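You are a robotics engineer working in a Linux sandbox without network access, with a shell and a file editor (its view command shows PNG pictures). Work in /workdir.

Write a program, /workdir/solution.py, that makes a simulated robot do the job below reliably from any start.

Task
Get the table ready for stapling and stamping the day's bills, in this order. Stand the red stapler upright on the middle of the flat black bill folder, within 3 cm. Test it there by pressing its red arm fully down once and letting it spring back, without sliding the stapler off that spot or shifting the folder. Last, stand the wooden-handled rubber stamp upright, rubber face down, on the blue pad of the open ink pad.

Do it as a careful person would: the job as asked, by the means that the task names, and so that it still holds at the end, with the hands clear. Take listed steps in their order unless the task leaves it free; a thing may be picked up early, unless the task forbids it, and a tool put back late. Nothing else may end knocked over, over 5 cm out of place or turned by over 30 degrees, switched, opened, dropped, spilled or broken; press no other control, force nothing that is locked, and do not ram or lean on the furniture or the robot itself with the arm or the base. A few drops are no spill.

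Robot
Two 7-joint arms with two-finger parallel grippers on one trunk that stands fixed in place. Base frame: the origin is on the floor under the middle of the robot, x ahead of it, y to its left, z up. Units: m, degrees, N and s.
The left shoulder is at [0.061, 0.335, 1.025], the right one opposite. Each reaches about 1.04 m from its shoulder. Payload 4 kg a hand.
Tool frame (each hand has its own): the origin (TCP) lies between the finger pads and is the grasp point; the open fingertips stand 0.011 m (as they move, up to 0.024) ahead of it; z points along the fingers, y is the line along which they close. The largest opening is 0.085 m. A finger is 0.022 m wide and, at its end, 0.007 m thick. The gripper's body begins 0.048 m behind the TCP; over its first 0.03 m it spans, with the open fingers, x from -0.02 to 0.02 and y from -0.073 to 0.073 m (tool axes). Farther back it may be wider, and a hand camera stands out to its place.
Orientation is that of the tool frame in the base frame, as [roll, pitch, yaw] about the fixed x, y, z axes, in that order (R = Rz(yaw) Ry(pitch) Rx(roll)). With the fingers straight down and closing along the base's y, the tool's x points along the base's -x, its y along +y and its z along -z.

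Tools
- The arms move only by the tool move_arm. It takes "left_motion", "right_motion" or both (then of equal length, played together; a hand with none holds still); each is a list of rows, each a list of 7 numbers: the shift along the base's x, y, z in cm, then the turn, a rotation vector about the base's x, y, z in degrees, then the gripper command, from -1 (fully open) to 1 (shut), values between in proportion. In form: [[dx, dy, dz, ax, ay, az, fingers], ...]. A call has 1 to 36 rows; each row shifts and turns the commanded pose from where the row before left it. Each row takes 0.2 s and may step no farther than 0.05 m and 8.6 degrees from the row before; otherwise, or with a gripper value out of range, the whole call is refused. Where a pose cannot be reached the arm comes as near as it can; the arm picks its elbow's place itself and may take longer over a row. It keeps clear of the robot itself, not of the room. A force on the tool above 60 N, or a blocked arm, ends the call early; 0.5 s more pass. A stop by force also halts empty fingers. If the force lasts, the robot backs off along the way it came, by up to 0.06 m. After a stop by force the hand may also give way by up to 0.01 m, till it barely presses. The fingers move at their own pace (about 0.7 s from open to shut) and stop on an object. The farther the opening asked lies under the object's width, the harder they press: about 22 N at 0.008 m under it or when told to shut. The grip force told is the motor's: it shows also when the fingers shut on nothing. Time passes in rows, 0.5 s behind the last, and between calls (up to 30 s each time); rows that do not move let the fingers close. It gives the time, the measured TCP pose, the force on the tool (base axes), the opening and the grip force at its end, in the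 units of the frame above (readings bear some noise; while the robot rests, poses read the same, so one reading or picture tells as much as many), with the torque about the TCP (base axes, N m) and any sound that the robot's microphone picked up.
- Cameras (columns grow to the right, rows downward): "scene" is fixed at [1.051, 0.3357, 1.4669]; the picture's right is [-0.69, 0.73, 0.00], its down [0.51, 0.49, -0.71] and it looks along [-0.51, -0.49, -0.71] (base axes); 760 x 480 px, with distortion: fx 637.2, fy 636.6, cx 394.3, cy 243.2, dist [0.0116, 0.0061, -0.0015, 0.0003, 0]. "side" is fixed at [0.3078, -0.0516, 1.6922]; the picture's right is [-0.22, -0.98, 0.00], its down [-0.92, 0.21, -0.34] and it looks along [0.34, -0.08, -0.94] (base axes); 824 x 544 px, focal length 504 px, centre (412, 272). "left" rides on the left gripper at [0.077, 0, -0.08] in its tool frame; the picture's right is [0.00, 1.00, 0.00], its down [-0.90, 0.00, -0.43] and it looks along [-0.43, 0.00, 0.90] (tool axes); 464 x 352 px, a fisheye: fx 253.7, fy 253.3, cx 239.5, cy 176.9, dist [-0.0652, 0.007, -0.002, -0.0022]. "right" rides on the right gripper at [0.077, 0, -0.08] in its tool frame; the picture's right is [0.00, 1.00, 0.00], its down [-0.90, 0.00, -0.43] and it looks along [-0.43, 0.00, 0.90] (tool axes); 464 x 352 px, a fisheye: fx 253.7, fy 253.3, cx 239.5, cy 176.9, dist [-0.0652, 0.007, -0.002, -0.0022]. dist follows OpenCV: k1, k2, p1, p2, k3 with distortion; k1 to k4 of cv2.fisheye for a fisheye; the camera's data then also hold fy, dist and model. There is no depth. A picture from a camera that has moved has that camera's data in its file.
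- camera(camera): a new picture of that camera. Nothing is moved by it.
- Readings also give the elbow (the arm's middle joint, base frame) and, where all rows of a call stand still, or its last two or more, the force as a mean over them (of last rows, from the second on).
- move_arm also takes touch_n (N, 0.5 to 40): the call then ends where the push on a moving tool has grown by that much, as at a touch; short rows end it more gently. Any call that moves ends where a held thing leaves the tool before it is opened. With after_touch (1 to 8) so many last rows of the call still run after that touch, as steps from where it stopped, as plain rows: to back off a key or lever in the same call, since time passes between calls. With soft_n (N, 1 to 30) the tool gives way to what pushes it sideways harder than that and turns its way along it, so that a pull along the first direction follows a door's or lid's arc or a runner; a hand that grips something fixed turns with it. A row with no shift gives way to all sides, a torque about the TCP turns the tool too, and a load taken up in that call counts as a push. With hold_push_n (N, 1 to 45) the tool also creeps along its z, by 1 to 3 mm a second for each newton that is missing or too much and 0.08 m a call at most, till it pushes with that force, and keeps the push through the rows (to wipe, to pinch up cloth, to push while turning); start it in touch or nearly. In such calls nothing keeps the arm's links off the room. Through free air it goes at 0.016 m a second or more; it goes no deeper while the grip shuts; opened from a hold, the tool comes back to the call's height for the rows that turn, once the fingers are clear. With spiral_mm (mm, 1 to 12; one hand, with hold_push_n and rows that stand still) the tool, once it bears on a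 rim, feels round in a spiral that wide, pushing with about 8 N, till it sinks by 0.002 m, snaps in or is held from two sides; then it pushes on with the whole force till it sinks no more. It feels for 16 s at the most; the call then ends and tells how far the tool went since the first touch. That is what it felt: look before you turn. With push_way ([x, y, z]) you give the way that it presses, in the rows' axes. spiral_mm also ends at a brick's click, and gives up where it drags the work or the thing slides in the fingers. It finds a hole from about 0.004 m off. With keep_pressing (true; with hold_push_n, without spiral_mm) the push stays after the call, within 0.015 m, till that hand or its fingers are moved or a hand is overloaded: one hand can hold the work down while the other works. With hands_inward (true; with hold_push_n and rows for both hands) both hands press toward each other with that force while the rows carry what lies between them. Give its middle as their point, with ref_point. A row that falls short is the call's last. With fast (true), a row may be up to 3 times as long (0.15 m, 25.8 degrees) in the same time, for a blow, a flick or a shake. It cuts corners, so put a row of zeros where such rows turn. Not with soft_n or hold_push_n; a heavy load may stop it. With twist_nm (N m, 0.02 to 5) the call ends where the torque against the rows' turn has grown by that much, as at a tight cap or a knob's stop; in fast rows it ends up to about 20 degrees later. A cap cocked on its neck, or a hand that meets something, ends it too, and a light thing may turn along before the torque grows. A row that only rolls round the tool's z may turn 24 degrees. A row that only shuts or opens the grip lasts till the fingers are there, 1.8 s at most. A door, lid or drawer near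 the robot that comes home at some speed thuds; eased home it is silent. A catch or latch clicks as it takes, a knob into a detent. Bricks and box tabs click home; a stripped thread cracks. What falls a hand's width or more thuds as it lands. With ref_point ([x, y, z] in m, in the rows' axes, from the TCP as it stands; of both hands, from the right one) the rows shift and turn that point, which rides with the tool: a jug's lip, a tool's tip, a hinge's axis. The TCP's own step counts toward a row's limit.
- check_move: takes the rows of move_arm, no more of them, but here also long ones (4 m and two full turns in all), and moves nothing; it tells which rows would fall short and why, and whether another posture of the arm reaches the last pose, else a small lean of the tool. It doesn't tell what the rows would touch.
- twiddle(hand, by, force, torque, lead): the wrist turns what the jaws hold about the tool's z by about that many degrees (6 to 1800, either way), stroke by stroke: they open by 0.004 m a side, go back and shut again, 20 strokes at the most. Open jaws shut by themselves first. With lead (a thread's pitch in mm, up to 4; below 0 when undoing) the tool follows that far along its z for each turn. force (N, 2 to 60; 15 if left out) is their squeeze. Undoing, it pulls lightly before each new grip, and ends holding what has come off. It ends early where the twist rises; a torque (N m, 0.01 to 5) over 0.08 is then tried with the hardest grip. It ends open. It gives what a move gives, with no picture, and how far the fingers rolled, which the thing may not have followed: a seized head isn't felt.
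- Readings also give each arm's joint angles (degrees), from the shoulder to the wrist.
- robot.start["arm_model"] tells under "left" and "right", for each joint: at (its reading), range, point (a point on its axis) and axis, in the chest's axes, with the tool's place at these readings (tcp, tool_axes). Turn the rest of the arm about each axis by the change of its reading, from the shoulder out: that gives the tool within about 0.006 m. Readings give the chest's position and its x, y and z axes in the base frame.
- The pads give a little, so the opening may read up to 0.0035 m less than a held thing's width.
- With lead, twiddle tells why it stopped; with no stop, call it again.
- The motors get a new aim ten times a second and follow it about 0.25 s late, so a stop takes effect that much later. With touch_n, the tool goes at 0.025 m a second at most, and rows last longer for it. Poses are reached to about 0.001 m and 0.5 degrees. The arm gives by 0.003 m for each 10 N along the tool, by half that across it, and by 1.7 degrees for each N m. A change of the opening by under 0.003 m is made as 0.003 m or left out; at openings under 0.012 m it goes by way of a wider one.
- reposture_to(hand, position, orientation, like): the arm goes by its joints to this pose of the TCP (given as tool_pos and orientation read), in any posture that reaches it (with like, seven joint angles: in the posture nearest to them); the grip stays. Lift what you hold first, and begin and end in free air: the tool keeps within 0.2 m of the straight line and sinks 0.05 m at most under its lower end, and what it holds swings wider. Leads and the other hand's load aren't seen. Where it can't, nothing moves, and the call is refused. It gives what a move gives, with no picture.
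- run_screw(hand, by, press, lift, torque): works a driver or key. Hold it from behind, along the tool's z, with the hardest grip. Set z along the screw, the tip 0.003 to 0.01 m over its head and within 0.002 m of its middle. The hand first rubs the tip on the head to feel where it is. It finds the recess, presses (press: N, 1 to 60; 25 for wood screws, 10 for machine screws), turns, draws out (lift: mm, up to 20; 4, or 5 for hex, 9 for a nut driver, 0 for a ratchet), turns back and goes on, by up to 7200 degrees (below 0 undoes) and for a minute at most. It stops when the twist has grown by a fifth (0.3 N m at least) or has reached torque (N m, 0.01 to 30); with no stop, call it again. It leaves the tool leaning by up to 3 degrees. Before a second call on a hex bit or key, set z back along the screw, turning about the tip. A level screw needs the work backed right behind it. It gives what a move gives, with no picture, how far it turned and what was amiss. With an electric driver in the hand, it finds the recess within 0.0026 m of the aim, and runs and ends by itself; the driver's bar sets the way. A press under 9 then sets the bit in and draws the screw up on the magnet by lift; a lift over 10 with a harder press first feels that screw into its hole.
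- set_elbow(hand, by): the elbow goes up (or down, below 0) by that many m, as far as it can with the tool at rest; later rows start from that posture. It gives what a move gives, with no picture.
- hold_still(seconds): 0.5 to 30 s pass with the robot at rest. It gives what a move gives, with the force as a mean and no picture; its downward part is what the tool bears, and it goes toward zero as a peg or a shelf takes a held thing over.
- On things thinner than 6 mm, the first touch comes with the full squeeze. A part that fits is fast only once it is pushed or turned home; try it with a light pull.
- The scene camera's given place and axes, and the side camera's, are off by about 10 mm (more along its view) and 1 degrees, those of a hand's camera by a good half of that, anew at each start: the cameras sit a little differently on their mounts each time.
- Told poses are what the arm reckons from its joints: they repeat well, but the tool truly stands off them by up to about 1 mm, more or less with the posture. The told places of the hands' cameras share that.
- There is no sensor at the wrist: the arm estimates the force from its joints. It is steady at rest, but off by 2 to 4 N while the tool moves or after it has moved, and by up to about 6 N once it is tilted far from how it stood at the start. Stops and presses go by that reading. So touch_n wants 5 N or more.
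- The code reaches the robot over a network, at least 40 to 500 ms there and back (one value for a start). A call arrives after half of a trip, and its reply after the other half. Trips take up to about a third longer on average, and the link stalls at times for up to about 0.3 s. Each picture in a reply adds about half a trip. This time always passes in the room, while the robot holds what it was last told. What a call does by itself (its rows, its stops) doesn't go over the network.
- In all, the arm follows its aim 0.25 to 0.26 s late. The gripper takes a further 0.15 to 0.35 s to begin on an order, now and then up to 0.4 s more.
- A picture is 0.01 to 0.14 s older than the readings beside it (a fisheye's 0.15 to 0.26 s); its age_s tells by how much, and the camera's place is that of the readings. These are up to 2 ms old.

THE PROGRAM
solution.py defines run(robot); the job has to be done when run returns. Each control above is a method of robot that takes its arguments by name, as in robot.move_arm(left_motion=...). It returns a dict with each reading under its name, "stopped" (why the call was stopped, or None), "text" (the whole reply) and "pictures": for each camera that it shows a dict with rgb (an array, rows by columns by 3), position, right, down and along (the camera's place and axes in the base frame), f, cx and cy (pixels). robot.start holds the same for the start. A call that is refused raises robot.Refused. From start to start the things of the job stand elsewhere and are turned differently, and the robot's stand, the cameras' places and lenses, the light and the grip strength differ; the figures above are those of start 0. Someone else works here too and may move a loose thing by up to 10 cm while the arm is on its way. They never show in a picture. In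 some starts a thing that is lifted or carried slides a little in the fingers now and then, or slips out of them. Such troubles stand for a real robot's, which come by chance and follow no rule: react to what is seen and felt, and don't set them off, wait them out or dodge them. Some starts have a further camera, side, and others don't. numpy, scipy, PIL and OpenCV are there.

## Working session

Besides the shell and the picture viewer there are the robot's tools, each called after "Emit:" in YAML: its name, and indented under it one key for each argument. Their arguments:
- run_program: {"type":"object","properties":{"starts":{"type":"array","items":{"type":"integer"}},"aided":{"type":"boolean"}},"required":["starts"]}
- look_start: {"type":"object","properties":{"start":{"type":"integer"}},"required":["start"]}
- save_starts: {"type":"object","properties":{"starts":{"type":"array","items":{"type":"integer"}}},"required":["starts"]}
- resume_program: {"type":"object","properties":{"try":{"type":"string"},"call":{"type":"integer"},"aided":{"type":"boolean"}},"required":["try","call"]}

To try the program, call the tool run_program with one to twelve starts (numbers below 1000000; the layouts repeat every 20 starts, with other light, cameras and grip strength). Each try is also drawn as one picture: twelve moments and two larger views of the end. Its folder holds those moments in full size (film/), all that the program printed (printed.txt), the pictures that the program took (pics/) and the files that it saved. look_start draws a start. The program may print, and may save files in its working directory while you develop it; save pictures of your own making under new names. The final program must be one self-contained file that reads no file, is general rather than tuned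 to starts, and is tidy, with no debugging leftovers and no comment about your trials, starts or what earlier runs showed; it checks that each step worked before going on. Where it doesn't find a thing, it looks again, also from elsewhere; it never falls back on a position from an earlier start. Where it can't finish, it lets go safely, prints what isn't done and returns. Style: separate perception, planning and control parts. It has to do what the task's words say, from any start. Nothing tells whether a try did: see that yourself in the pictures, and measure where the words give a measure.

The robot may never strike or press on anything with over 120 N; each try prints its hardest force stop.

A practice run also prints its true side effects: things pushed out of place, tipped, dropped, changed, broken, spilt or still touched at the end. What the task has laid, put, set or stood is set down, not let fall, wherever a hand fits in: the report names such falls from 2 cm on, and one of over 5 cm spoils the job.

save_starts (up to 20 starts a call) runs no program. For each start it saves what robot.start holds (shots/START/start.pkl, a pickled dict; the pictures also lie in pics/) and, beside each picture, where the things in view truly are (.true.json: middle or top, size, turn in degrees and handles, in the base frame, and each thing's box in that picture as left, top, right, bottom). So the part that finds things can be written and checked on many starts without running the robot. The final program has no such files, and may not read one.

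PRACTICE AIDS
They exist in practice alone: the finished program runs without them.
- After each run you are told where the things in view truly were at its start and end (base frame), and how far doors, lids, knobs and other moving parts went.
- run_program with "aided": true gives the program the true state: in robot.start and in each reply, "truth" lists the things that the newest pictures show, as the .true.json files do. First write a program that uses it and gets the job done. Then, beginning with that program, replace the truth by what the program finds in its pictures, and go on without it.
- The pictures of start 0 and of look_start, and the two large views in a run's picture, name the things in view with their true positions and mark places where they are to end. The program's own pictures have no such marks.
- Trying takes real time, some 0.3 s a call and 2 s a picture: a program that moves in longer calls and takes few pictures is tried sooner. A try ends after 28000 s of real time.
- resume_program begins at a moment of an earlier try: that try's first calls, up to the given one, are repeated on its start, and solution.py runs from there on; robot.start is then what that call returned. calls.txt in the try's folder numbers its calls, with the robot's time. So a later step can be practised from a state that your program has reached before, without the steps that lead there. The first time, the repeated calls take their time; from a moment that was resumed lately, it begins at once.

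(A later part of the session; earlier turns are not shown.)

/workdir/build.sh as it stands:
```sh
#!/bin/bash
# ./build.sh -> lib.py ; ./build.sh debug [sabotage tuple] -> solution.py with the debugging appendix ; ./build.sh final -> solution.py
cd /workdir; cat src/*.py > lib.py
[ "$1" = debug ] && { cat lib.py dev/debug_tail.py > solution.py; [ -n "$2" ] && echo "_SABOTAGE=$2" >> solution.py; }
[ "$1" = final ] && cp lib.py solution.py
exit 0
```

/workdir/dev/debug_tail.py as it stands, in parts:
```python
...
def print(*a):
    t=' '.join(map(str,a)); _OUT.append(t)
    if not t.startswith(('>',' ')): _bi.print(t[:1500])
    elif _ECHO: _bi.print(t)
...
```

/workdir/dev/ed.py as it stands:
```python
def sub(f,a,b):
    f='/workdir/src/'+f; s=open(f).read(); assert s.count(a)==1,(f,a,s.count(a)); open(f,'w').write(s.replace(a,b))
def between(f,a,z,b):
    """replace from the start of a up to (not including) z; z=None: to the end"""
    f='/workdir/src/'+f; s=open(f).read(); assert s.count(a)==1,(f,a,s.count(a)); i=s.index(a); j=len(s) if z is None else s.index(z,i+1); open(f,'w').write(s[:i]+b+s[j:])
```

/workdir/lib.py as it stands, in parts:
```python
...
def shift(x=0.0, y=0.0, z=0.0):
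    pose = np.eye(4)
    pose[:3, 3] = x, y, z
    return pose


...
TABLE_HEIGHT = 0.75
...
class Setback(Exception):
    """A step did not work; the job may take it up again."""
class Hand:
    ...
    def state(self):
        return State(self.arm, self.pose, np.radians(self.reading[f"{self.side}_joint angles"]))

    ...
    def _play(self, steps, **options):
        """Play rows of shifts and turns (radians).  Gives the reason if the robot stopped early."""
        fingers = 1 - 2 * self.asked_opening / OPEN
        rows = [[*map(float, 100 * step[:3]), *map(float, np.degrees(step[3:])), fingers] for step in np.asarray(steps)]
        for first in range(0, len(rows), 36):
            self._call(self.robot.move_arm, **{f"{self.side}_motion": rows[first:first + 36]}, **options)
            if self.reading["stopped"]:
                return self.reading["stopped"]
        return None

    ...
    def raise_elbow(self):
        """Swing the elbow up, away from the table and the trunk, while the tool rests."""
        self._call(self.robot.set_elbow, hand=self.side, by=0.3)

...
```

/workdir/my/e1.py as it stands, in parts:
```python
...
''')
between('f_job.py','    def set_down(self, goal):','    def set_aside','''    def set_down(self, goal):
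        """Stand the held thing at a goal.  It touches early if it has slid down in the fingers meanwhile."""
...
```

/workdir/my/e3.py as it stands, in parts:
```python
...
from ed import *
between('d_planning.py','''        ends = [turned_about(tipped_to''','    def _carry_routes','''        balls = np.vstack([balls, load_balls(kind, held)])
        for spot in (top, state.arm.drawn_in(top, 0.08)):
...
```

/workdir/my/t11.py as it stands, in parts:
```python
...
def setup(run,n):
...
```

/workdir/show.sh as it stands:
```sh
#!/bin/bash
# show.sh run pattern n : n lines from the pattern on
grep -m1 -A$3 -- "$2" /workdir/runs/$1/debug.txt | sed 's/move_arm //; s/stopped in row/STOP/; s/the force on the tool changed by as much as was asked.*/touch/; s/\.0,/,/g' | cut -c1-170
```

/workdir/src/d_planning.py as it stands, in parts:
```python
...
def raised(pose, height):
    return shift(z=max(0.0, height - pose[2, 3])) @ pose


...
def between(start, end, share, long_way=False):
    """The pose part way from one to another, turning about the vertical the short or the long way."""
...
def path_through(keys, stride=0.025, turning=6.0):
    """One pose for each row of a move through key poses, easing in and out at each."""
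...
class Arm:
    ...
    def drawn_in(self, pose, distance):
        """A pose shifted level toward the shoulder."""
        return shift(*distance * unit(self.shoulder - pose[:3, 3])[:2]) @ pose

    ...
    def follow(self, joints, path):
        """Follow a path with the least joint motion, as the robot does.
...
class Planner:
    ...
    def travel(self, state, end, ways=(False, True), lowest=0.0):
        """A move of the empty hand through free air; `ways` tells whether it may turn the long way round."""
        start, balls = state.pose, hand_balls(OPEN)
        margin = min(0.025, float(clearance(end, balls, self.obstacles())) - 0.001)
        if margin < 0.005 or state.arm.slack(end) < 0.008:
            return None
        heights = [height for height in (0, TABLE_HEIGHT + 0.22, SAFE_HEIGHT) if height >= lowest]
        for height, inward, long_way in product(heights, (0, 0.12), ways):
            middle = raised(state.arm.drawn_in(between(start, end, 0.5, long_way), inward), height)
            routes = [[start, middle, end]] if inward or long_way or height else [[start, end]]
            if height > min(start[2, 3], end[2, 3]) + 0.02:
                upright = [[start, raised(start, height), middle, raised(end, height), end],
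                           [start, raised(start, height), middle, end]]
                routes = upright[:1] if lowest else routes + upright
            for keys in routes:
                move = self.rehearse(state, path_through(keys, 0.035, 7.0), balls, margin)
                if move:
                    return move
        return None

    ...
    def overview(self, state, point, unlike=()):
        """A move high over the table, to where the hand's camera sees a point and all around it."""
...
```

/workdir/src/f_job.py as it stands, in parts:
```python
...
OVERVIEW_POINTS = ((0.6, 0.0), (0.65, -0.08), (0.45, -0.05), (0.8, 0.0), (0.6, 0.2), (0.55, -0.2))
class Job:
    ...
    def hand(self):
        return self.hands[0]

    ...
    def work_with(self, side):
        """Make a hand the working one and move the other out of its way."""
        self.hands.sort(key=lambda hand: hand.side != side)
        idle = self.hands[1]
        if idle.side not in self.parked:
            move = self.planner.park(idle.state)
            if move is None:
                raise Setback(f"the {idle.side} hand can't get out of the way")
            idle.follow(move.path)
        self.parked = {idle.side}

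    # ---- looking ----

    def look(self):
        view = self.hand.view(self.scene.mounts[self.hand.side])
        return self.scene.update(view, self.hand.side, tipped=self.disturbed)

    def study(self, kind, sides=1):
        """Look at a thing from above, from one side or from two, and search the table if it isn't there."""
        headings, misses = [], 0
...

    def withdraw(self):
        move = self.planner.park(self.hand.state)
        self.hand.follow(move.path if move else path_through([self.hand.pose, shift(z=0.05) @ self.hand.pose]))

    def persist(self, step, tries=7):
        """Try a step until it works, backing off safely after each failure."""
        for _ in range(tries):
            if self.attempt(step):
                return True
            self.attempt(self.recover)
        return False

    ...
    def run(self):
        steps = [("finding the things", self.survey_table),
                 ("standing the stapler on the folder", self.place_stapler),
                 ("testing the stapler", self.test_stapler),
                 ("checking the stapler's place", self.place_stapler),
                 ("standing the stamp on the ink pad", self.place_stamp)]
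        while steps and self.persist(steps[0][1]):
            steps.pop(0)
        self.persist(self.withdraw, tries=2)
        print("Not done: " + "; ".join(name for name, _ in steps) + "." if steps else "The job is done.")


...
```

View /workdir/my/m.png

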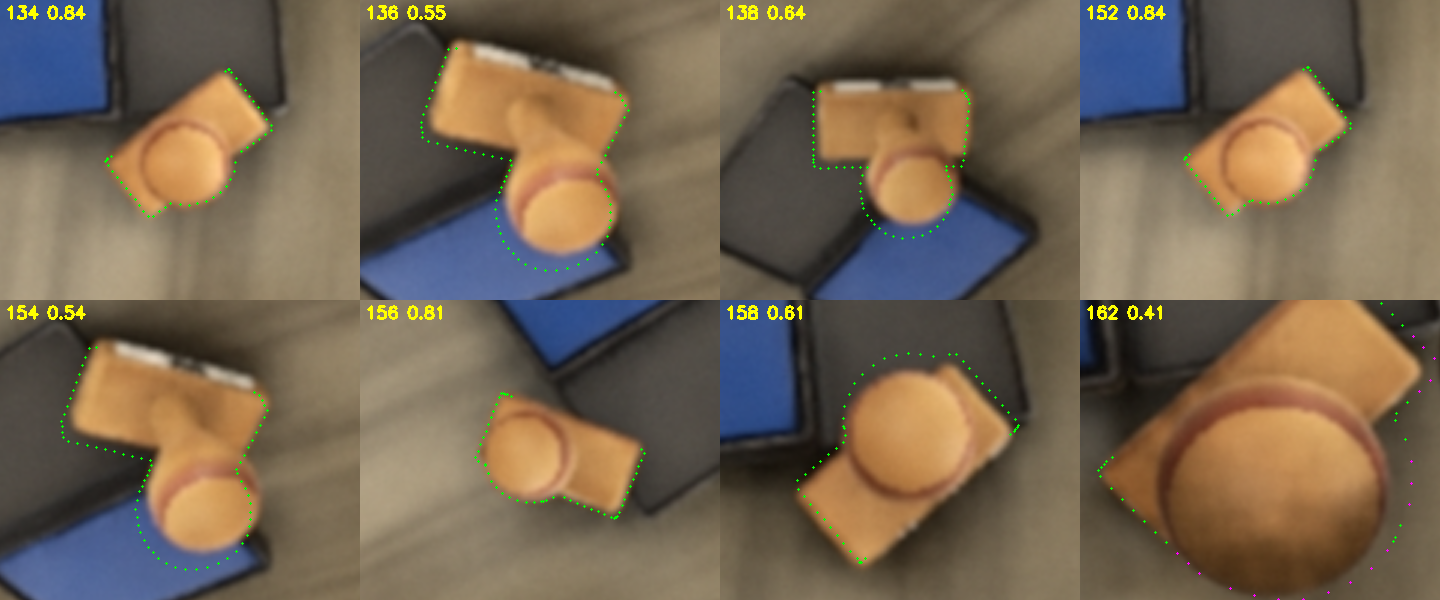

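```bash
cd /workdir && export OMP_NUM_THREADS=1 OPENBLAS_NUM_THREADS=1 && cat > my/e4.py <<'EOF'
import sys; sys.path.insert(0,'dev')
from ed import *
sub('d_planning.py','''                upright = [[start, raised(start, height), middle, raised(end, height), end],
                           [start, raised(start, height), middle, end]]
''','''                top = raised(state.arm.drawn_in(start, inward), height)
                upright = [[start, top, middle, raised(end, height), end], [start, top, middle, end]]
''')
between('f_job.py','        idle = self.hands[1]','    # ---- looking','''        idle = self.hands[1]
        if idle.side not in self.parked and not self.park(idle):
            raise Setback(f"the {idle.side} hand can't get out of the way")
        self.parked = {idle.side}

    def park(self, hand):
        """Move a hand up and aside, with its elbow raised if need be.  Gives whether there was a way."""
        move = self.planner.park(hand.state)
        if move is None:
            hand.raise_elbow()
            move = self.planner.park(hand.state)
        if move is not None:
            hand.follow(move.path)
        return move is not None

''')
between('f_job.py','    def withdraw(self):','    def persist','''    def withdraw(self):
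        if not self.park(self.hand):
            self.hand.follow(path_through([self.hand.pose, shift(z=0.05) @ self.hand.pose]))

''')
sub('f_job.py','''                 ("standing the stamp on the ink pad", self.place_stamp)]''','''                 ("standing the stamp on the ink pad", self.place_stamp),
                 ("checking that the stapler still stands in its place", self.place_stapler)]''')
sub('f_job.py',"checking the stapler's place","checking the stapler's place after the test")
EOF
python3 my/e4.py && ./build.sh && python3 dev/test_plan.py 0 20 | grep -n "NO\|SWITCH\|([0-9][0-9]\.\|([3-9]\."; cat > my/t14.py <<'EOF'
import sys; sys.path[:0]=['dev','my']
from t11 import *
j,th=setup('013_start21',139)
for x,y in OVERVIEW_POINTS: print(bool(j.planner.overview(j.hands[0].state,np.array([x,y,TABLE_HEIGHT]))))
EOF
python3 my/t14.py
```

```text
18:    transfer(0.5) left park(0.0) viewpoint(0.1)[12] viewpoint(0.1)[7] viewpoint(0.1)[16] transfer(7.1)[38] az-113 lean20 hd67 c0.30 slack0.075 best_carry(1.1)[20] zmax0.000 az-22 lean20 hd158 slack0.071 park(0.0)
39:    transfer(3.6) right park(0.0) viewpoint(0.1)[19] viewpoint(0.1)[7] viewpoint(0.3)[16] transfer(0.5)[11] az12 lean10 hd12 c0.15 slack0.082 best_carry(0.0)[14] zmax0.000 az-49 lean10 hd-49 slack0.072 park(0.1)
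47:    transfer(20.4) left park(0.1) viewpoint(1.6)[58] viewpoint(0.1)[8] viewpoint(0.1)[16] transfer(0.6)[9] az0 lean0 hd90 c0.00 slack0.133 best_carry(0.0)[15] zmax0.000 az0 lean0 hd94 slack0.257 press(0.0)[3] az0 lean0 hd94
57:    transfer(0.5) left park(0.0) viewpoint(0.1)[10] viewpoint(0.1)[5] viewpoint(0.1)[19] transfer(3.9)[21] az-30 lean50 hd-30 c0.75 slack0.261 best_carry(0.0)[10] zmax0.000 az-73 lean50 hd-73 slack0.057 park(0.0)
True
True
True
True
True
True
```

```bash
cd /workdir && ./build.sh debug && tail -3 solution.py
```

```text
        raise Setback('sabotage')
    return _bring(self,kind,base)
Job.bring_to=_bring_to
```

Emit:
run_program:
  starts: [60,61,62,63,64,65,66,67,68,69,70,71]
  aided: true

```text
start 60: the program ran to its end; ended at 206 s after 96 calls; force stops 0; side effects: none; picture: runs/014_start60/film.png
truly, at the start (base frame, m): stapler middle [0.731, -0.01, 0.766], turned -90.0 degrees; bill folder middle [0.506, -0.1, 0.756], turned -176.0 degrees; stapler arm middle [0.731, -0.012, 0.791], turned to -0.0 degrees (shut 0.0, open 9.0); rubber stamp middle [0.746, -0.123, 0.789], turned -171.0 degrees; ink pad top [0.903, -0.138, 0.764], turned 93.0 degrees; napkin dispenser middle [0.656, -0.285, 0.817], turned 166.0 degrees; small potted tree middle [0.696, -0.405, 0.892], turned 180.0 degrees
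truly, at the end (base frame, m): stapler middle [0.508, -0.102, 0.778], turned -86.0 degrees; bill folder middle [0.506, -0.1, 0.756], turned -176.0 degrees; stapler arm middle [0.508, -0.103, 0.803], turned to -0.0 degrees (shut 0.0, open 9.0); rubber stamp middle [0.903, -0.135, 0.803], turned -87.0 degrees; ink pad top [0.903, -0.138, 0.764], turned 93.0 degrees; small potted tree middle [0.696, -0.405, 0.892], turned 180.0 degrees; napkin dispenser middle [0.656, -0.285, 0.817], turned 166.0 degrees
truly, parts that move: stapler arm turns from 0 (shut) to 9 (open) degrees: -0 at the start, -0 to 9 on the way, -0 at the end
The job is done.

start 61: the program ran to its end; ended at 199 s after 111 calls; force stops 0; side effects: none; picture: runs/014_start61/film.png
truly, at the start (base frame, m): stapler middle [0.684, 0.093, 0.766], turned -45.0 degrees; bill folder middle [0.589, -0.129, 0.756], turned -131.0 degrees; stapler arm middle [0.685, 0.092, 0.791], turned to -0.0 degrees (shut 0.0, open 9.0); rubber stamp middle [0.704, -0.022, 0.789], turned -92.0 degrees; ink pad top [0.892, 0.053, 0.764], turned 144.0 degrees; napkin dispenser middle [0.826, -0.154, 0.817], turned -149.0 degrees
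truly, at the end (base frame, m): stapler middle [0.59, -0.13, 0.778], turned -41.0 degrees; bill folder middle [0.59, -0.131, 0.756], turned -131.0 degrees; stapler arm middle [0.591, -0.131, 0.803], turned to -0.0 degrees (shut 0.0, open 9.0); rubber stamp middle [0.895, 0.051, 0.803], turned -34.0 degrees; ink pad top [0.892, 0.053, 0.764], turned 144.0 degrees
truly, parts that move: stapler arm turns from 0 (shut) to 9 (open) degrees: -0 at the start, -0 to 9 on the way, -0 at the end
Setback: the stapler is not between the fingers.
The job is done.

start 62: the program ran to its end; ended at 182 s after 88 calls; force stops 0; side effects: none; picture: runs/014_start62/film.png
truly, at the start (base frame, m): stapler middle [0.626, 0.04, 0.766], turned -90.0 degrees; bill folder middle [0.401, -0.05, 0.756], turned -176.0 degrees; stapler arm middle [0.626, 0.038, 0.791], turned to -0.0 degrees (shut 0.0, open 9.0); rubber stamp middle [0.747, -0.015, 0.789], turned 117.0 degrees; ink pad top [0.746, -0.114, 0.764], turned 180.0 degrees; small potted tree middle [0.591, -0.355, 0.892], turned 180.0 degrees; napkin dispenser middle [0.551, -0.235, 0.817], turned 166.0 degrees; ink pad middle [0.746, -0.15, 0.758], turned 180.0 degrees
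truly, at the end (base frame, m): stapler middle [0.403, -0.05, 0.778], turned -86.0 degrees; bill folder middle [0.401, -0.05, 0.756], turned -176.0 degrees; stapler arm middle [0.404, -0.052, 0.803], turned to -0.0 degrees (shut 0.0, open 9.0); rubber stamp middle [0.749, -0.115, 0.803], turned 175.0 degrees; ink pad top [0.746, -0.114, 0.764], turned 180.0 degrees; small potted tree middle [0.591, -0.355, 0.892], turned 180.0 degrees; napkin dispenser middle [0.551, -0.235, 0.817], turned 166.0 degrees
truly, parts that move: stapler arm turns from 0 (shut) to 9 (open) degrees: -0 at the start, -0 to 9 on the way, -0 at the end
The job is done.

start 63: the program ran to its end; ended at 234 s after 109 calls; force stops 0; side effects: none; picture: runs/014_start63/film.png
truly, at the start (base frame, m): stapler middle [0.55, 0.004, 0.766], turned -90.0 degrees; bill folder middle [0.378, -0.112, 0.756], turned 91.0 degrees; stapler arm middle [0.55, 0.002, 0.791], turned to -0.0 degrees (shut 0.0, open 9.0); rubber stamp middle [0.748, -0.083, 0.789], turned -18.0 degrees; ink pad top [0.652, -0.168, 0.764], turned -179.0 degrees; napkin dispenser middle [0.475, -0.271, 0.817], turned 166.0 degrees; small potted tree middle [0.515, -0.391, 0.892], turned 180.0 degrees; ink pad middle [0.653, -0.204, 0.758], turned -179.0 degrees
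truly, at the end (base frame, m): stapler middle [0.378, -0.113, 0.778], turned -14.0 degrees; bill folder middle [0.379, -0.113, 0.756], turned 91.0 degrees; stapler arm middle [0.38, -0.114, 0.803], turned to -0.0 degrees (shut 0.0, open 9.0); rubber stamp middle [0.651, -0.169, 0.803], turned 2.0 degrees; ink pad top [0.652, -0.168, 0.764], turned -179.0 degrees; small potted tree middle [0.515, -0.391, 0.892], turned 180.0 degrees; napkin dispenser middle [0.475, -0.271, 0.817], turned 166.0 degrees
truly, parts that move: stapler arm turns from 0 (shut) to 9 (open) degrees: -0 at the start, -0 to 9 on the way, -0 at the end
Setback: the stapler is not between the fingers.
The job is done.

start 64: the program ran to its end; ended at 157 s after 89 calls; force stops 0; side effects: none; picture: runs/014_start64/film.png
truly, at the start (base frame, m): stapler middle [0.574, 0.04, 0.766], turned -90.0 degrees; bill folder middle [0.349, -0.05, 0.756], turned -176.0 degrees; stapler arm middle [0.574, 0.038, 0.791], turned to -0.0 degrees (shut 0.0, open 9.0); rubber stamp middle [0.678, -0.023, 0.789], turned -155.0 degrees; ink pad top [0.652, -0.132, 0.764], turned -166.0 degrees; napkin dispenser middle [0.499, -0.235, 0.817], turned 166.0 degrees; small potted tree middle [0.539, -0.355, 0.892], turned 180.0 degrees; ink pad middle [0.661, -0.167, 0.758], turned -166.0 degrees
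truly, at the end (base frame, m): stapler middle [0.349, -0.051, 0.778], turned -86.0 degrees; bill folder middle [0.349, -0.051, 0.756], turned -176.0 degrees; stapler arm middle [0.349, -0.052, 0.803], turned to -0.0 degrees (shut 0.0, open 9.0); rubber stamp middle [0.652, -0.132, 0.803], turned -168.0 degrees; ink pad top [0.652, -0.132, 0.764], turned -166.0 degrees; small potted tree middle [0.539, -0.355, 0.892], turned 180.0 degrees; napkin dispenser middle [0.499, -0.235, 0.817], turned 166.0 degrees
truly, parts that move: stapler arm turns from 0 (shut) to 9 (open) degrees: -0 at the start, -0 to 9 on the way, -0 at the end
The job is done.

start 65: the program ran to its end; ended at 222 s after 108 calls; force stops 0; side effects: none; picture: runs/014_start65/film.png
truly, at the start (base frame, m): stapler middle [0.6, 0.042, 0.766], turned -90.0 degrees; bill folder middle [0.375, -0.048, 0.756], turned -176.0 degrees; stapler arm middle [0.6, 0.04, 0.791], turned to -0.0 degrees (shut 0.0, open 9.0); rubber stamp middle [0.581, -0.099, 0.789], turned 82.0 degrees; ink pad top [0.734, -0.023, 0.764], turned 178.0 degrees; napkin dispenser middle [0.525, -0.233, 0.817], turned 166.0 degrees; small potted tree middle [0.565, -0.353, 0.892], turned 180.0 degrees
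truly, at the end (base frame, m): stapler middle [0.373, -0.049, 0.778], turned -86.0 degrees; bill folder middle [0.376, -0.049, 0.756], turned -176.0 degrees; stapler arm middle [0.374, -0.051, 0.803], turned to -0.0 degrees (shut 0.0, open 9.0); rubber stamp middle [0.734, -0.022, 0.803], turned 180.0 degrees; ink pad top [0.734, -0.023, 0.764], turned 178.0 degrees; small potted tree middle [0.565, -0.353, 0.892], turned 180.0 degrees; napkin dispenser middle [0.525, -0.233, 0.817], turned 166.0 degrees
truly, parts that move: stapler arm turns from 0 (shut) to 9 (open) degrees: -0 at the start, -0 to 9 on the way, -0 at the end
Setback: the stapler is not between the fingers.
The job is done.

start 66: the program ran to its end; ended at 217 s after 108 calls; force stops 0; side effects: none; picture: runs/014_start66/film.png
truly, at the start (base frame, m): stapler middle [0.67, 0.09, 0.766], turned -45.0 degrees; bill folder middle [0.596, -0.201, 0.756], turned 50.0 degrees; stapler arm middle [0.671, 0.089, 0.791], turned to -0.0 degrees (shut 0.0, open 9.0); rubber stamp middle [0.655, -0.008, 0.789], turned -85.0 degrees; ink pad top [0.863, 0.066, 0.764], turned -135.0 degrees; napkin dispenser middle [0.811, -0.158, 0.817], turned -149.0 degrees
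truly, at the end (base frame, m): stapler middle [0.596, -0.204, 0.778], turned -39.0 degrees; bill folder middle [0.597, -0.202, 0.756], turned 50.0 degrees; stapler arm middle [0.597, -0.205, 0.803], turned to -0.0 degrees (shut 0.0, open 9.0); rubber stamp middle [0.865, 0.066, 0.803], turned -134.0 degrees; ink pad top [0.863, 0.066, 0.764], turned -135.0 degrees
truly, parts that move: stapler arm turns from 0 (shut) to 9 (open) degrees: -0 at the start, -0 to 9 on the way, -0 at the end
Setback: the stapler is not between the fingers.
The job is done.

start 67: the program ran to its end; ended at 179 s after 93 calls; force stops 0; side effects: none; picture: runs/014_start67/film.png
truly, at the start (base frame, m): stapler middle [0.55, 0.053, 0.766], turned -90.0 degrees; bill folder middle [0.325, -0.037, 0.756], turned -176.0 degrees; stapler arm middle [0.55, 0.051, 0.791], turned to -0.0 degrees (shut 0.0, open 9.0); rubber stamp middle [0.467, -0.032, 0.789], turned 107.0 degrees; ink pad top [0.624, -0.2, 0.764], turned 2.0 degrees; small potted tree middle [0.515, -0.342, 0.892], turned 180.0 degrees; napkin dispenser middle [0.475, -0.222, 0.817], turned 166.0 degrees; ink pad middle [0.623, -0.165, 0.758], turned 2.0 degrees
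truly, at the end (base frame, m): stapler middle [0.326, -0.038, 0.778], turned -87.0 degrees; bill folder middle [0.325, -0.038, 0.756], turned -176.0 degrees; stapler arm middle [0.326, -0.039, 0.803], turned to -0.0 degrees (shut 0.0, open 9.0); rubber stamp middle [0.624, -0.2, 0.803], turned -178.0 degrees; ink pad top [0.625, -0.2, 0.764], turned 2.0 degrees; small potted tree middle [0.515, -0.342, 0.892], turned 180.0 degrees; napkin dispenser middle [0.475, -0.222, 0.817], turned 166.0 degrees
truly, parts that move: stapler arm turns from 0 (shut) to 9 (open) degrees: -0 at the start, -0 to 9 on the way, -0 at the end
The job is done.

start 68: the program ran to its end; ended at 206 s after 108 calls; force stops 0; side effects: none; picture: runs/014_start68/film.png
truly, at the start (base frame, m): stapler middle [0.624, 0.04, 0.766], turned -90.0 degrees; bill folder middle [0.399, -0.05, 0.756], turned -176.0 degrees; stapler arm middle [0.624, 0.038, 0.791], turned to -0.0 degrees (shut 0.0, open 9.0); rubber stamp middle [0.789, -0.017, 0.789], turned -156.0 degrees; ink pad top [0.691, -0.211, 0.764], turned 2.0 degrees; napkin dispenser middle [0.549, -0.235, 0.817], turned 166.0 degrees; small potted tree middle [0.589, -0.355, 0.892], turned 180.0 degrees; ink pad middle [0.69, -0.175, 0.758], turned 2.0 degrees
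truly, at the end (base frame, m): stapler middle [0.398, -0.05, 0.778], turned -86.0 degrees; bill folder middle [0.399, -0.052, 0.756], turned -176.0 degrees; stapler arm middle [0.398, -0.051, 0.803], turned to -0.0 degrees (shut 0.0, open 9.0); rubber stamp middle [0.689, -0.211, 0.803], turned -172.0 degrees; ink pad top [0.691, -0.211, 0.764], turned 2.0 degrees; small potted tree middle [0.589, -0.355, 0.892], turned 180.0 degrees; napkin dispenser middle [0.549, -0.235, 0.817], turned 166.0 degrees
truly, parts that move: stapler arm turns from 0 (shut) to 9 (open) degrees: -0 at the start, -0 to 9 on the way, -0 at the end
Setback: the stapler is not between the fingers.
The job is done.

start 69: the program ran to its end; ended at 182 s after 93 calls; force stops 0; side effects: none; picture: runs/014_start69/film.png
truly, at the start (base frame, m): stapler middle [0.55, -0.063, 0.766], turned -90.0 degrees; bill folder middle [0.306, -0.223, 0.756], turned 173.0 degrees; stapler arm middle [0.55, -0.065, 0.791], turned to -0.0 degrees (shut 0.0, open 9.0); rubber stamp middle [0.549, -0.189, 0.789], turned 71.0 degrees; ink pad top [0.747, -0.187, 0.764], turned 73.0 degrees; small potted tree middle [0.515, -0.458, 0.892], turned 180.0 degrees; napkin dispenser middle [0.475, -0.338, 0.817], turned 166.0 degrees; ink pad middle [0.712, -0.176, 0.758], turned 73.0 degrees
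truly, at the end (base frame, m): stapler middle [0.304, -0.222, 0.778], turned -97.0 degrees; bill folder middle [0.306, -0.224, 0.756], turned 173.0 degrees; stapler arm middle [0.304, -0.224, 0.803], turned to -0.0 degrees (shut 0.0, open 9.0); rubber stamp middle [0.745, -0.186, 0.803], turned 73.0 degrees; ink pad top [0.747, -0.187, 0.764], turned 73.0 degrees; small potted tree middle [0.515, -0.458, 0.892], turned 180.0 degrees; napkin dispenser middle [0.475, -0.338, 0.817], turned 166.0 degrees
truly, parts that move: stapler arm turns from 0 (shut) to 9 (open) degrees: -0 at the start, -0 to 9 on the way, -0 at the end
The job is done.

start 70: the program ran to its end; ended at 194 s after 91 calls; force stops 0; side effects: none; picture: runs/014_start70/film.png
truly, at the start (base frame, m): stapler middle [0.594, 0.04, 0.766], turned -90.0 degrees; bill folder middle [0.369, -0.05, 0.756], turned -176.0 degrees; stapler arm middle [0.594, 0.038, 0.791], turned to -0.0 degrees (shut 0.0, open 9.0); rubber stamp middle [0.766, -0.023, 0.789], turned -36.0 degrees; ink pad top [0.714, -0.114, 0.764], turned 180.0 degrees; small potted tree middle [0.559, -0.355, 0.892], turned 180.0 degrees; napkin dispenser middle [0.519, -0.235, 0.817], turned 166.0 degrees; ink pad middle [0.714, -0.15, 0.758], turned 180.0 degrees
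truly, at the end (base frame, m): stapler middle [0.369, -0.051, 0.778], turned -87.0 degrees; bill folder middle [0.37, -0.051, 0.756], turned -176.0 degrees; stapler arm middle [0.369, -0.052, 0.803], turned to -0.0 degrees (shut 0.0, open 9.0); rubber stamp middle [0.715, -0.114, 0.803], turned -13.0 degrees; ink pad top [0.714, -0.114, 0.764], turned 180.0 degrees; small potted tree middle [0.559, -0.355, 0.892], turned 180.0 degrees; napkin dispenser middle [0.519, -0.235, 0.817], turned 166.0 degrees
truly, parts that move: stapler arm turns from 0 (shut) to 9 (open) degrees: -0 at the start, -0 to 9 on the way, -0 at the end
The job is done.

start 71: the program ran to its end; ended at 171 s after 91 calls; force stops 0; side effects: none; picture: runs/014_start71/film.png
truly, at the start (base frame, m): stapler middle [0.65, 0.029, 0.766], turned -90.0 degrees; bill folder middle [0.425, -0.061, 0.756], turned -176.0 degrees; stapler arm middle [0.65, 0.027, 0.791], turned to -0.0 degrees (shut 0.0, open 9.0); rubber stamp middle [0.579, -0.033, 0.789], turned 34.0 degrees; ink pad top [0.77, -0.138, 0.764], turned 82.0 degrees; small potted tree middle [0.615, -0.366, 0.892], turned 180.0 degrees; napkin dispenser middle [0.575, -0.246, 0.817], turned 166.0 degrees; ink pad middle [0.734, -0.133, 0.758], turned 82.0 degrees
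truly, at the end (base frame, m): stapler middle [0.425, -0.061, 0.778], turned -86.0 degrees; bill folder middle [0.426, -0.062, 0.756], turned -176.0 degrees; stapler arm middle [0.425, -0.063, 0.803], turned to -0.0 degrees (shut 0.0, open 9.0); rubber stamp middle [0.767, -0.14, 0.803], turned 83.0 degrees; ink pad top [0.77, -0.138, 0.764], turned 82.0 degrees; small potted tree middle [0.615, -0.366, 0.892], turned 180.0 degrees; napkin dispenser middle [0.575, -0.246, 0.817], turned 166.0 degrees
truly, parts that move: stapler arm turns from 0 (shut) to 9 (open) degrees: -0 at the start, -0 to 9 on the way, -0 at the end
The job is done.
```

```bash
cd /workdir && for s in 60 61 62 63 64 65 66 67 68 69 70 71; do echo "== $s: $(grep -h 'PRESS\|NONE\|GONE [sbi]' runs/014_start$s/debug.txt | tr -s ' ' | tr '\n' ';')"; done; ./show.sh 014_start61 "> set_down" 62 | grep -v "^>"
```

```text
== 60:  PRESS share 0.89;
== 61:  PRESS share 0.97;
== 62:  PRESS share 0.86;
== 63:  PRESS share 0.89;
== 64:  PRESS share 0.88;
== 65:  PRESS share 0.87; plan best_carry 7.7s NONE; plan best_carry 5.4s NONE;
== 66:  PRESS share 1.02;
== 67:  PRESS share 0.89;
== 68:  PRESS share 0.89;
== 69:  PRESS share 0.89;
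== 70:  PRESS share 0.88;
== 71:  PRESS share 0.93;
  #48 t94.6 left n3  pos[0.5924, -0.1329, 0.8511] rpy[177, 11, 138.0] F[0.7, 1.5, -0.9] w0.0348 g21  
  #49 t96.9 left n9 {'touch_n': 5.0} pos[0.5908, -0.1326, 0.8145] rpy[178, 11, 139.0] F[1.1, 3.1, 0.2] w0.0348 g21  
  #50 t99.5 left n18 {'touch_n': 5.0} pos[0.5918, -0.1327, 0.8041] rpy[178, 11, 139.0] F[1.4, 2.3, -0.7] w0.0348 g22 STOP 10 (left hand): touch
  #51 t100.9 left n17 {'touch_n': 5.0} pos[0.5918, -0.1328, 0.8042] rpy[178, 11, 139.0] F[0.5, 2.4, 0.1] w0.0348 g22 STOP 4 (left hand): touch
  #52 t102.2 left n1  pos[0.5919, -0.1329, 0.8044] rpy[178, 11, 139.0] F[0.4, 2.5, 0.7] w0.0645 g0  
  #53 t104.6 left n9  pos[0.5749, -0.1238, 0.8969] rpy[178, 11, 139.0] F[3, 2.4, 1.1] w0.0645 g0  
  #54 t105.8 left n1  pos[0.5751, -0.1228, 0.8971] rpy[178, 11, 139.0] F[2.4, 1.9, 0.8] w0.0853 g0  
  #55 camera left
    update 0.8s mount[-0.8, 0.5, -3.4, -0.1, 0.2, -0.1]
      stapler@(0.591,-0.130,0.762) h139 tilt0 fit0.85 sh1.00 m0.00 ERR(2,-1,0)/-0 ttilt0
      bill folder@(0.590,-0.130,0.750) h49 tilt0 fit0.92 sh0.94 m0.00 ERR(1,-0,0)/-0 ttilt0
      stamp@(0.704,-0.022,0.750) h88 tilt0 fit0.84 sh1.00 m0.00 ERR(-0,-0,0)/0 ttilt0
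  #56 camera left
    update 0.9s mount[-0.7, 0.3, -3.5, -0.1, 0.2, -0.1]
      stapler@(0.591,-0.130,0.762) h139 tilt0 fit0.85 sh1.00 m0.00 ERR(2,-1,0)/-0 ttilt0
      bill folder@(0.590,-0.130,0.750) h49 tilt0 fit0.94 sh0.94 m0.00 ERR(1,0,0)/-0 ttilt0
      stamp@(0.704,-0.022,0.750) h88 tilt0 fit0.83 sh1.00 m0.00 ERR(-0,-0,0)/0 ttilt0
  #57 t109.9 left n4  pos[0.5372, -0.0835, 0.9387] rpy[-180, 10, 139.0] F[3.6, 0.8, 0.9] w0.0853 g0  
  #58 camera left
    update 1.4s mount[-1.5, 0.4, -3.7, -0.1, 0.4, -0.1]
      stapler@(0.591,-0.131,0.762) h139 tilt0 fit0.83 sh1.00 m0.00 ERR(2,-2,0)/0 ttilt0
      bill folder@(0.589,-0.130,0.750) h49 tilt0 fit0.96 sh0.94 m0.00 ERR(0,-0,0)/-0 ttilt0
      stamp@(0.705,-0.022,0.750) h89 tilt0 fit0.81 sh1.00 m0.00 ERR(1,0,0)/1 ttilt0
  #59 t113.3 left n1  pos[0.5374, -0.0836, 0.9385] rpy[-180, 10, 139.0] F[3.6, 0.8, 1.0] w0.0000 g16  
  #60 t117.5 left n11 {'touch_n': 6.0} pos[0.5498, -0.096, 0.8494] rpy[180, 10, 139.0] F[0.8, 3.5, 2.5] w0.0000 g16  
  #61 t118.7 left n3  pos[0.5498, -0.0959, 0.8498] rpy[180, 10, 139.0] F[0.7, 3.4, 2.6] w0.0000 g16  
  #62 t119.9 left n3  pos[0.5498, -0.0963, 0.8469] rpy[180, 10, 139.0] F[1.7, 1.4, 2.1] w0.0000 g16  
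  #63 t121.0 left n3  pos[0.5497, -0.0963, 0.8468] rpy[180, 10, 139.0] F[2.1, 2, 5.4] w0.0000 g12  
  #64 t122.2 left n3  pos[0.5498, -0.0963, 0.8467] rpy[180, 10, 139.0] F[-0.5, 3.7, 9.8] w0.0000 g12  
  #65 t123.4 left n3  pos[0.5494, -0.0959, 0.8454] rpy[180, 10, 139.0] F[-0.3, 4.4, 13.4] w0.0000 g12  
  #66 t124.6 left n3  pos[0.5495, -0.0958, 0.8441] rpy[180, 10, 139.0] F[0.4, 5.4, 15.0] w0.0000 g12  
  #67 t125.7 left n3  pos[0.5491, -0.0955, 0.842] rpy[180, 10, 139.0] F[-1.5, 4.8, 15.2] w0.0000 g12  
  #68 t126.9 left n3  pos[0.5489, -0.0953, 0.8408] rpy[180, 10, 139.0] F[-2, 4.5, 17.6] w0.0000 g12  
  #69 t128.1 left n3  pos[0.5485, -0.0951, 0.839] rpy[180, 10, 139.0] F[-1.7, 3.8, 20.2] w0.0000 g12  
  #70 t129.2 left n3  pos[0.5483, -0.0949, 0.8373] rpy[180, 10, 139.0] F[-2.6, 3.9, 21.6] w0.0000 g12  
  #71 t130.4 left n3  pos[0.5481, -0.0947, 0.836] rpy[180, 11, 139.0] F[-1.7, 4.2, 24.4] w0.0000 g12  
  #72 t131.6 left n3  pos[0.5478, -0.0945, 0.8342] rpy[180, 11, 139.0] F[-1.2, 4.2, 24.6] w0.0000 g11  
  #73 t132.7 left n3  pos[0.5478, -0.0944, 0.833] rpy[180, 11, 139.0] F[-0.3, 3.6, 26.4] w0.0000 g12  
  #74 t133.9 left n3  pos[0.5475, -0.0942, 0.8313] rpy[180, 11, 139.0] F[-1.2, 4.8, 28.4] w0.0000 g12  
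  #75 t135.1 left n3  pos[0.5474, -0.0943, 0.8298] rpy[180, 11, 139.0] F[-0.6, 4.4, 30.3] w0.0000 g12  
  #76 t136.2 left n3  pos[0.5472, -0.0942, 0.8282] rpy[180, 11, 139.0] F[-3.2, 5.9, 32.8] w0.0000 g11  
  #77 t137.4 left n3  pos[0.5472, -0.0942, 0.8281] rpy[180, 11, 139.0] F[-2.6, 4.9, 36.1] w0.0000 g12  
  #78 t138.6 left n3  pos[0.5472, -0.0943, 0.8281] rpy[180, 12, 139.0] F[-2.8, 5.6, 39.8] w0.0000 g13  
  #79 t141.1 left n10  pos[0.5491, -0.0954, 0.85] rpy[180, 10, 139.0] F[1.8, 0, 0.0] w0.0000 g16  
  #80 t143.5 left n9  pos[0.5379, -0.084, 0.9385] rpy[180, 10, 139.0] F[1.1, 0.5, 0.3] w0.0000 g16  
    PRESS share 0.97
  #81 t145.0 left n1  pos[0.5378, -0.0848, 0.9386] rpy[-180, 10, 139.0] F[0.9, 1, 1.4] w0.0853 g0  
  #82 camera left
    update 1.1s mount[-1.7, 0.8, -3.7, -0, 0.4, -0.1]
      stapler@(0.592,-0.132,0.762) h139 tilt0 fit0.83 sh1.00 m0.00 ERR(2,-2,0)/0 ttilt0
      bill folder@(0.590,-0.131,0.750) h49 tilt0 fit0.95 sh0.94 m0.00 ERR(0,0,0)/0 ttilt0
      stamp@(0.705,-0.022,0.750) h88 tilt0 fit0.78 sh1.00 m0.00 ERR(1,0,0)/0 ttilt0
```

View /workdir/runs/014_start66/film.png

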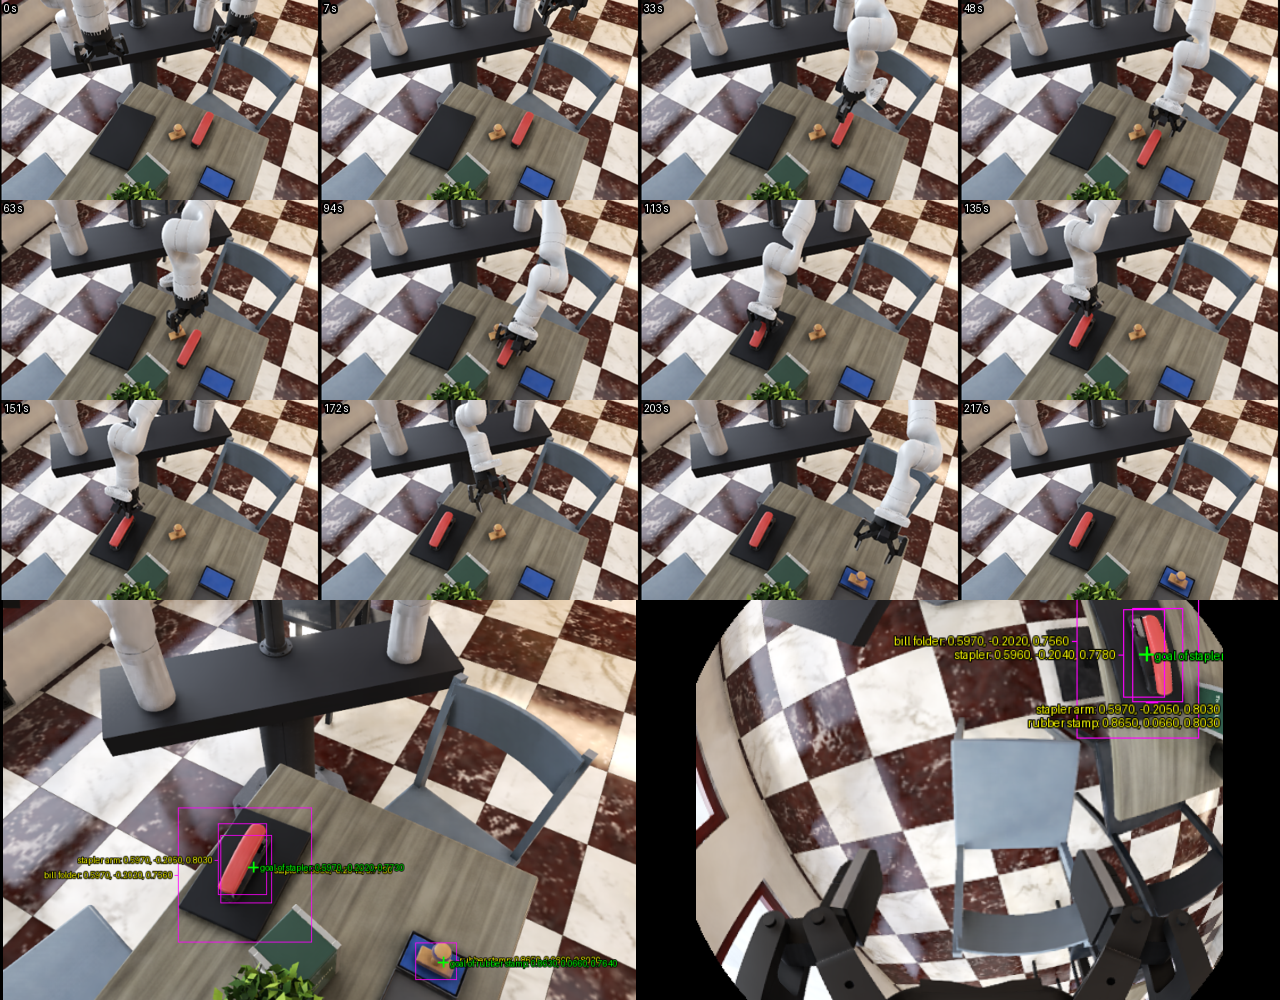

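```bash
cd /workdir && grep -n -B14 -A32 "best_carry 7.7s NONE" runs/014_start65/debug.txt | sed 's/move_arm //' | cut -c1-160; grep -h "plan " runs/014_start*/debug.txt | sort -k3 -n | awk '$3+0>4'
```

```text
170-    PRESS share 0.87
171-  #78 t148.6 left n1  pos[0.3702, 0.0005, 0.9384] rpy[-180.0, 0.0, 93.0] F[0.0, 0.2, -1.0] w0.0851 g0  
172-> place_stapler []
173-> stand ['stapler', 'bill folder']
174-> confirm ['stapler', 'bill folder']
175-  #79 camera left
176-    update 1.2s mount[1.1, 2.5, -5.0, -0.2, -0.2, -0.2]
177-      stapler@(0.374,-0.051,0.762) h93 tilt0 fit0.79 sh1.00 m0.00 ERR(1,-2,0)/-1 ttilt0
178-      bill folder@(0.376,-0.049,0.750) h4 tilt0 fit0.94 sh0.94 m0.00 ERR(-0,0,0)/-0 ttilt0
179-> place_stamp []
180-> stand ['stamp', 'ink pad']
181-> pick_up ['stamp', 'ink pad']
182-> hover_over ['stamp', 'ink pad']
183-> plan_transfer ['stamp', 'ink pad']
184:    plan best_carry 7.7s NONE
185-    plan transfer 9.5s ok
186-> work_with ['left']
187-> study ['ink pad']
188-  #80 t162.8 left n13  pos[0.7203, 0.0583, 0.9758] rpy[-180.0, 20.0, 100.0] F[0.2, 0.1, 1.0] w0.0851 g0  
189-  #81 camera left
190-    update 1.1s mount[0.9, 2.4, -5.3, -0.2, -0.2, -0.1]
191-      ink pad@(0.734,-0.023,0.750) h-2 tilt0 fit0.99 sh1.00 m0.00 ERR(0,-0,0)/0 ttiltNone
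192-> study ['stamp']
193-  #82 t166.4 left n8  pos[0.5741, -0.0592, 0.9871] rpy[180.0, 10.0, 100.0] F[1.3, 0.3, 0.0] w0.0851 g0  
194-  #83 camera left
195-    update 1.3s mount[0.9, 2.5, -5.2, -0.2, -0.2, 0.0]
196-      stapler@(0.373,-0.049,0.762) h93 tilt0 fit0.88 sh1.00 m0.00 ERR(-0,-0,0)/-1 ttilt0
197-      bill folder@(0.375,-0.048,0.750) h4 tilt0 fit0.90 sh0.73 m0.00 ERR(-1,1,0)/-0 ttilt0
198-      stamp@(0.582,-0.098,0.750) h78 tilt0 fit0.77 sh1.00 m0.00 ERR(1,1,0)/-4 ttilt0
199-      ink pad@(0.735,-0.023,0.750) h-2 tilt0 fit0.97 sh1.00 m0.00 ERR(1,0,0)/-0 ttiltNone
200-> plan_transfer ['stamp', 'ink pad']
201-    plan best_carry 5.4s NONE
202-    plan transfer 6.5s ok
203-> work_with ['left']
204-> hover ['', 'stamp']
205-  #84 t176.8 left n8  pos[0.5969, -0.069, 0.899] rpy[180.0, 20.0, 63.0] F[-0.5, -0.4, 0.8] w0.0851 g0  
206-  #85 camera left
207-    update 1.1s mount[0.9, 2.6, -5.1, -0.2, -0.2, 0.0]
208-      stamp@(0.581,-0.099,0.750) h78 tilt0 fit0.64 sh1.00 m0.00 ERR(0,0,0)/-4 ttilt0
209-  #86 t179.3 left n1  pos[0.5968, -0.0691, 0.8993] rpy[180.0, 20.0, 63.0] F[-0.5, -0.5, 0.9] w0.0643 g0  
210-  #87 t180.5 left n3  pos[0.5959, -0.0695, 0.8994] rpy[-180.0, 20.0, 63.0] F[0.6, 0.0, -0.4] w0.0643 g0  
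211-  #88 t185.6 left n21 {'touch_n': 6.0} pos[0.5815, -0.0999, 0.8088] rpy[-180.0, 20.0, 63.0] F[0.4, 2.0, 1.1] w0.0643 g0  
212-  #89 camera left
213-  #90 t187.5 left n1  pos[0.5817, -0.0998, 0.8093] rpy[-180.0, 20.0, 63.0] F[0.4, 2.0, 1.2] w0.0312 g42  
214-  #91 t189.6 left n7  pos[0.5817, -0.0994, 0.857] rpy[-180.0, 20.0, 63.0] F[0.6, -0.7, -2.4] w0.0312 g41  
215-> bring_to ['stamp', 'ink pad']
216-> check_load []
    plan best_carry 5.4s NONE
    plan transfer 6.5s ok
    plan best_carry 7.7s NONE
    plan transfer 9.5s ok
```

```bash
cd /workdir && grep -l "left the tool\|slipped" runs/*/debug.txt runs/*/printed.txt | cut -d/ -f2 | sort -u
```

```text
002_start2
007_start5
008_start8
011_start13
012_start25
012_start33
013_start26
```

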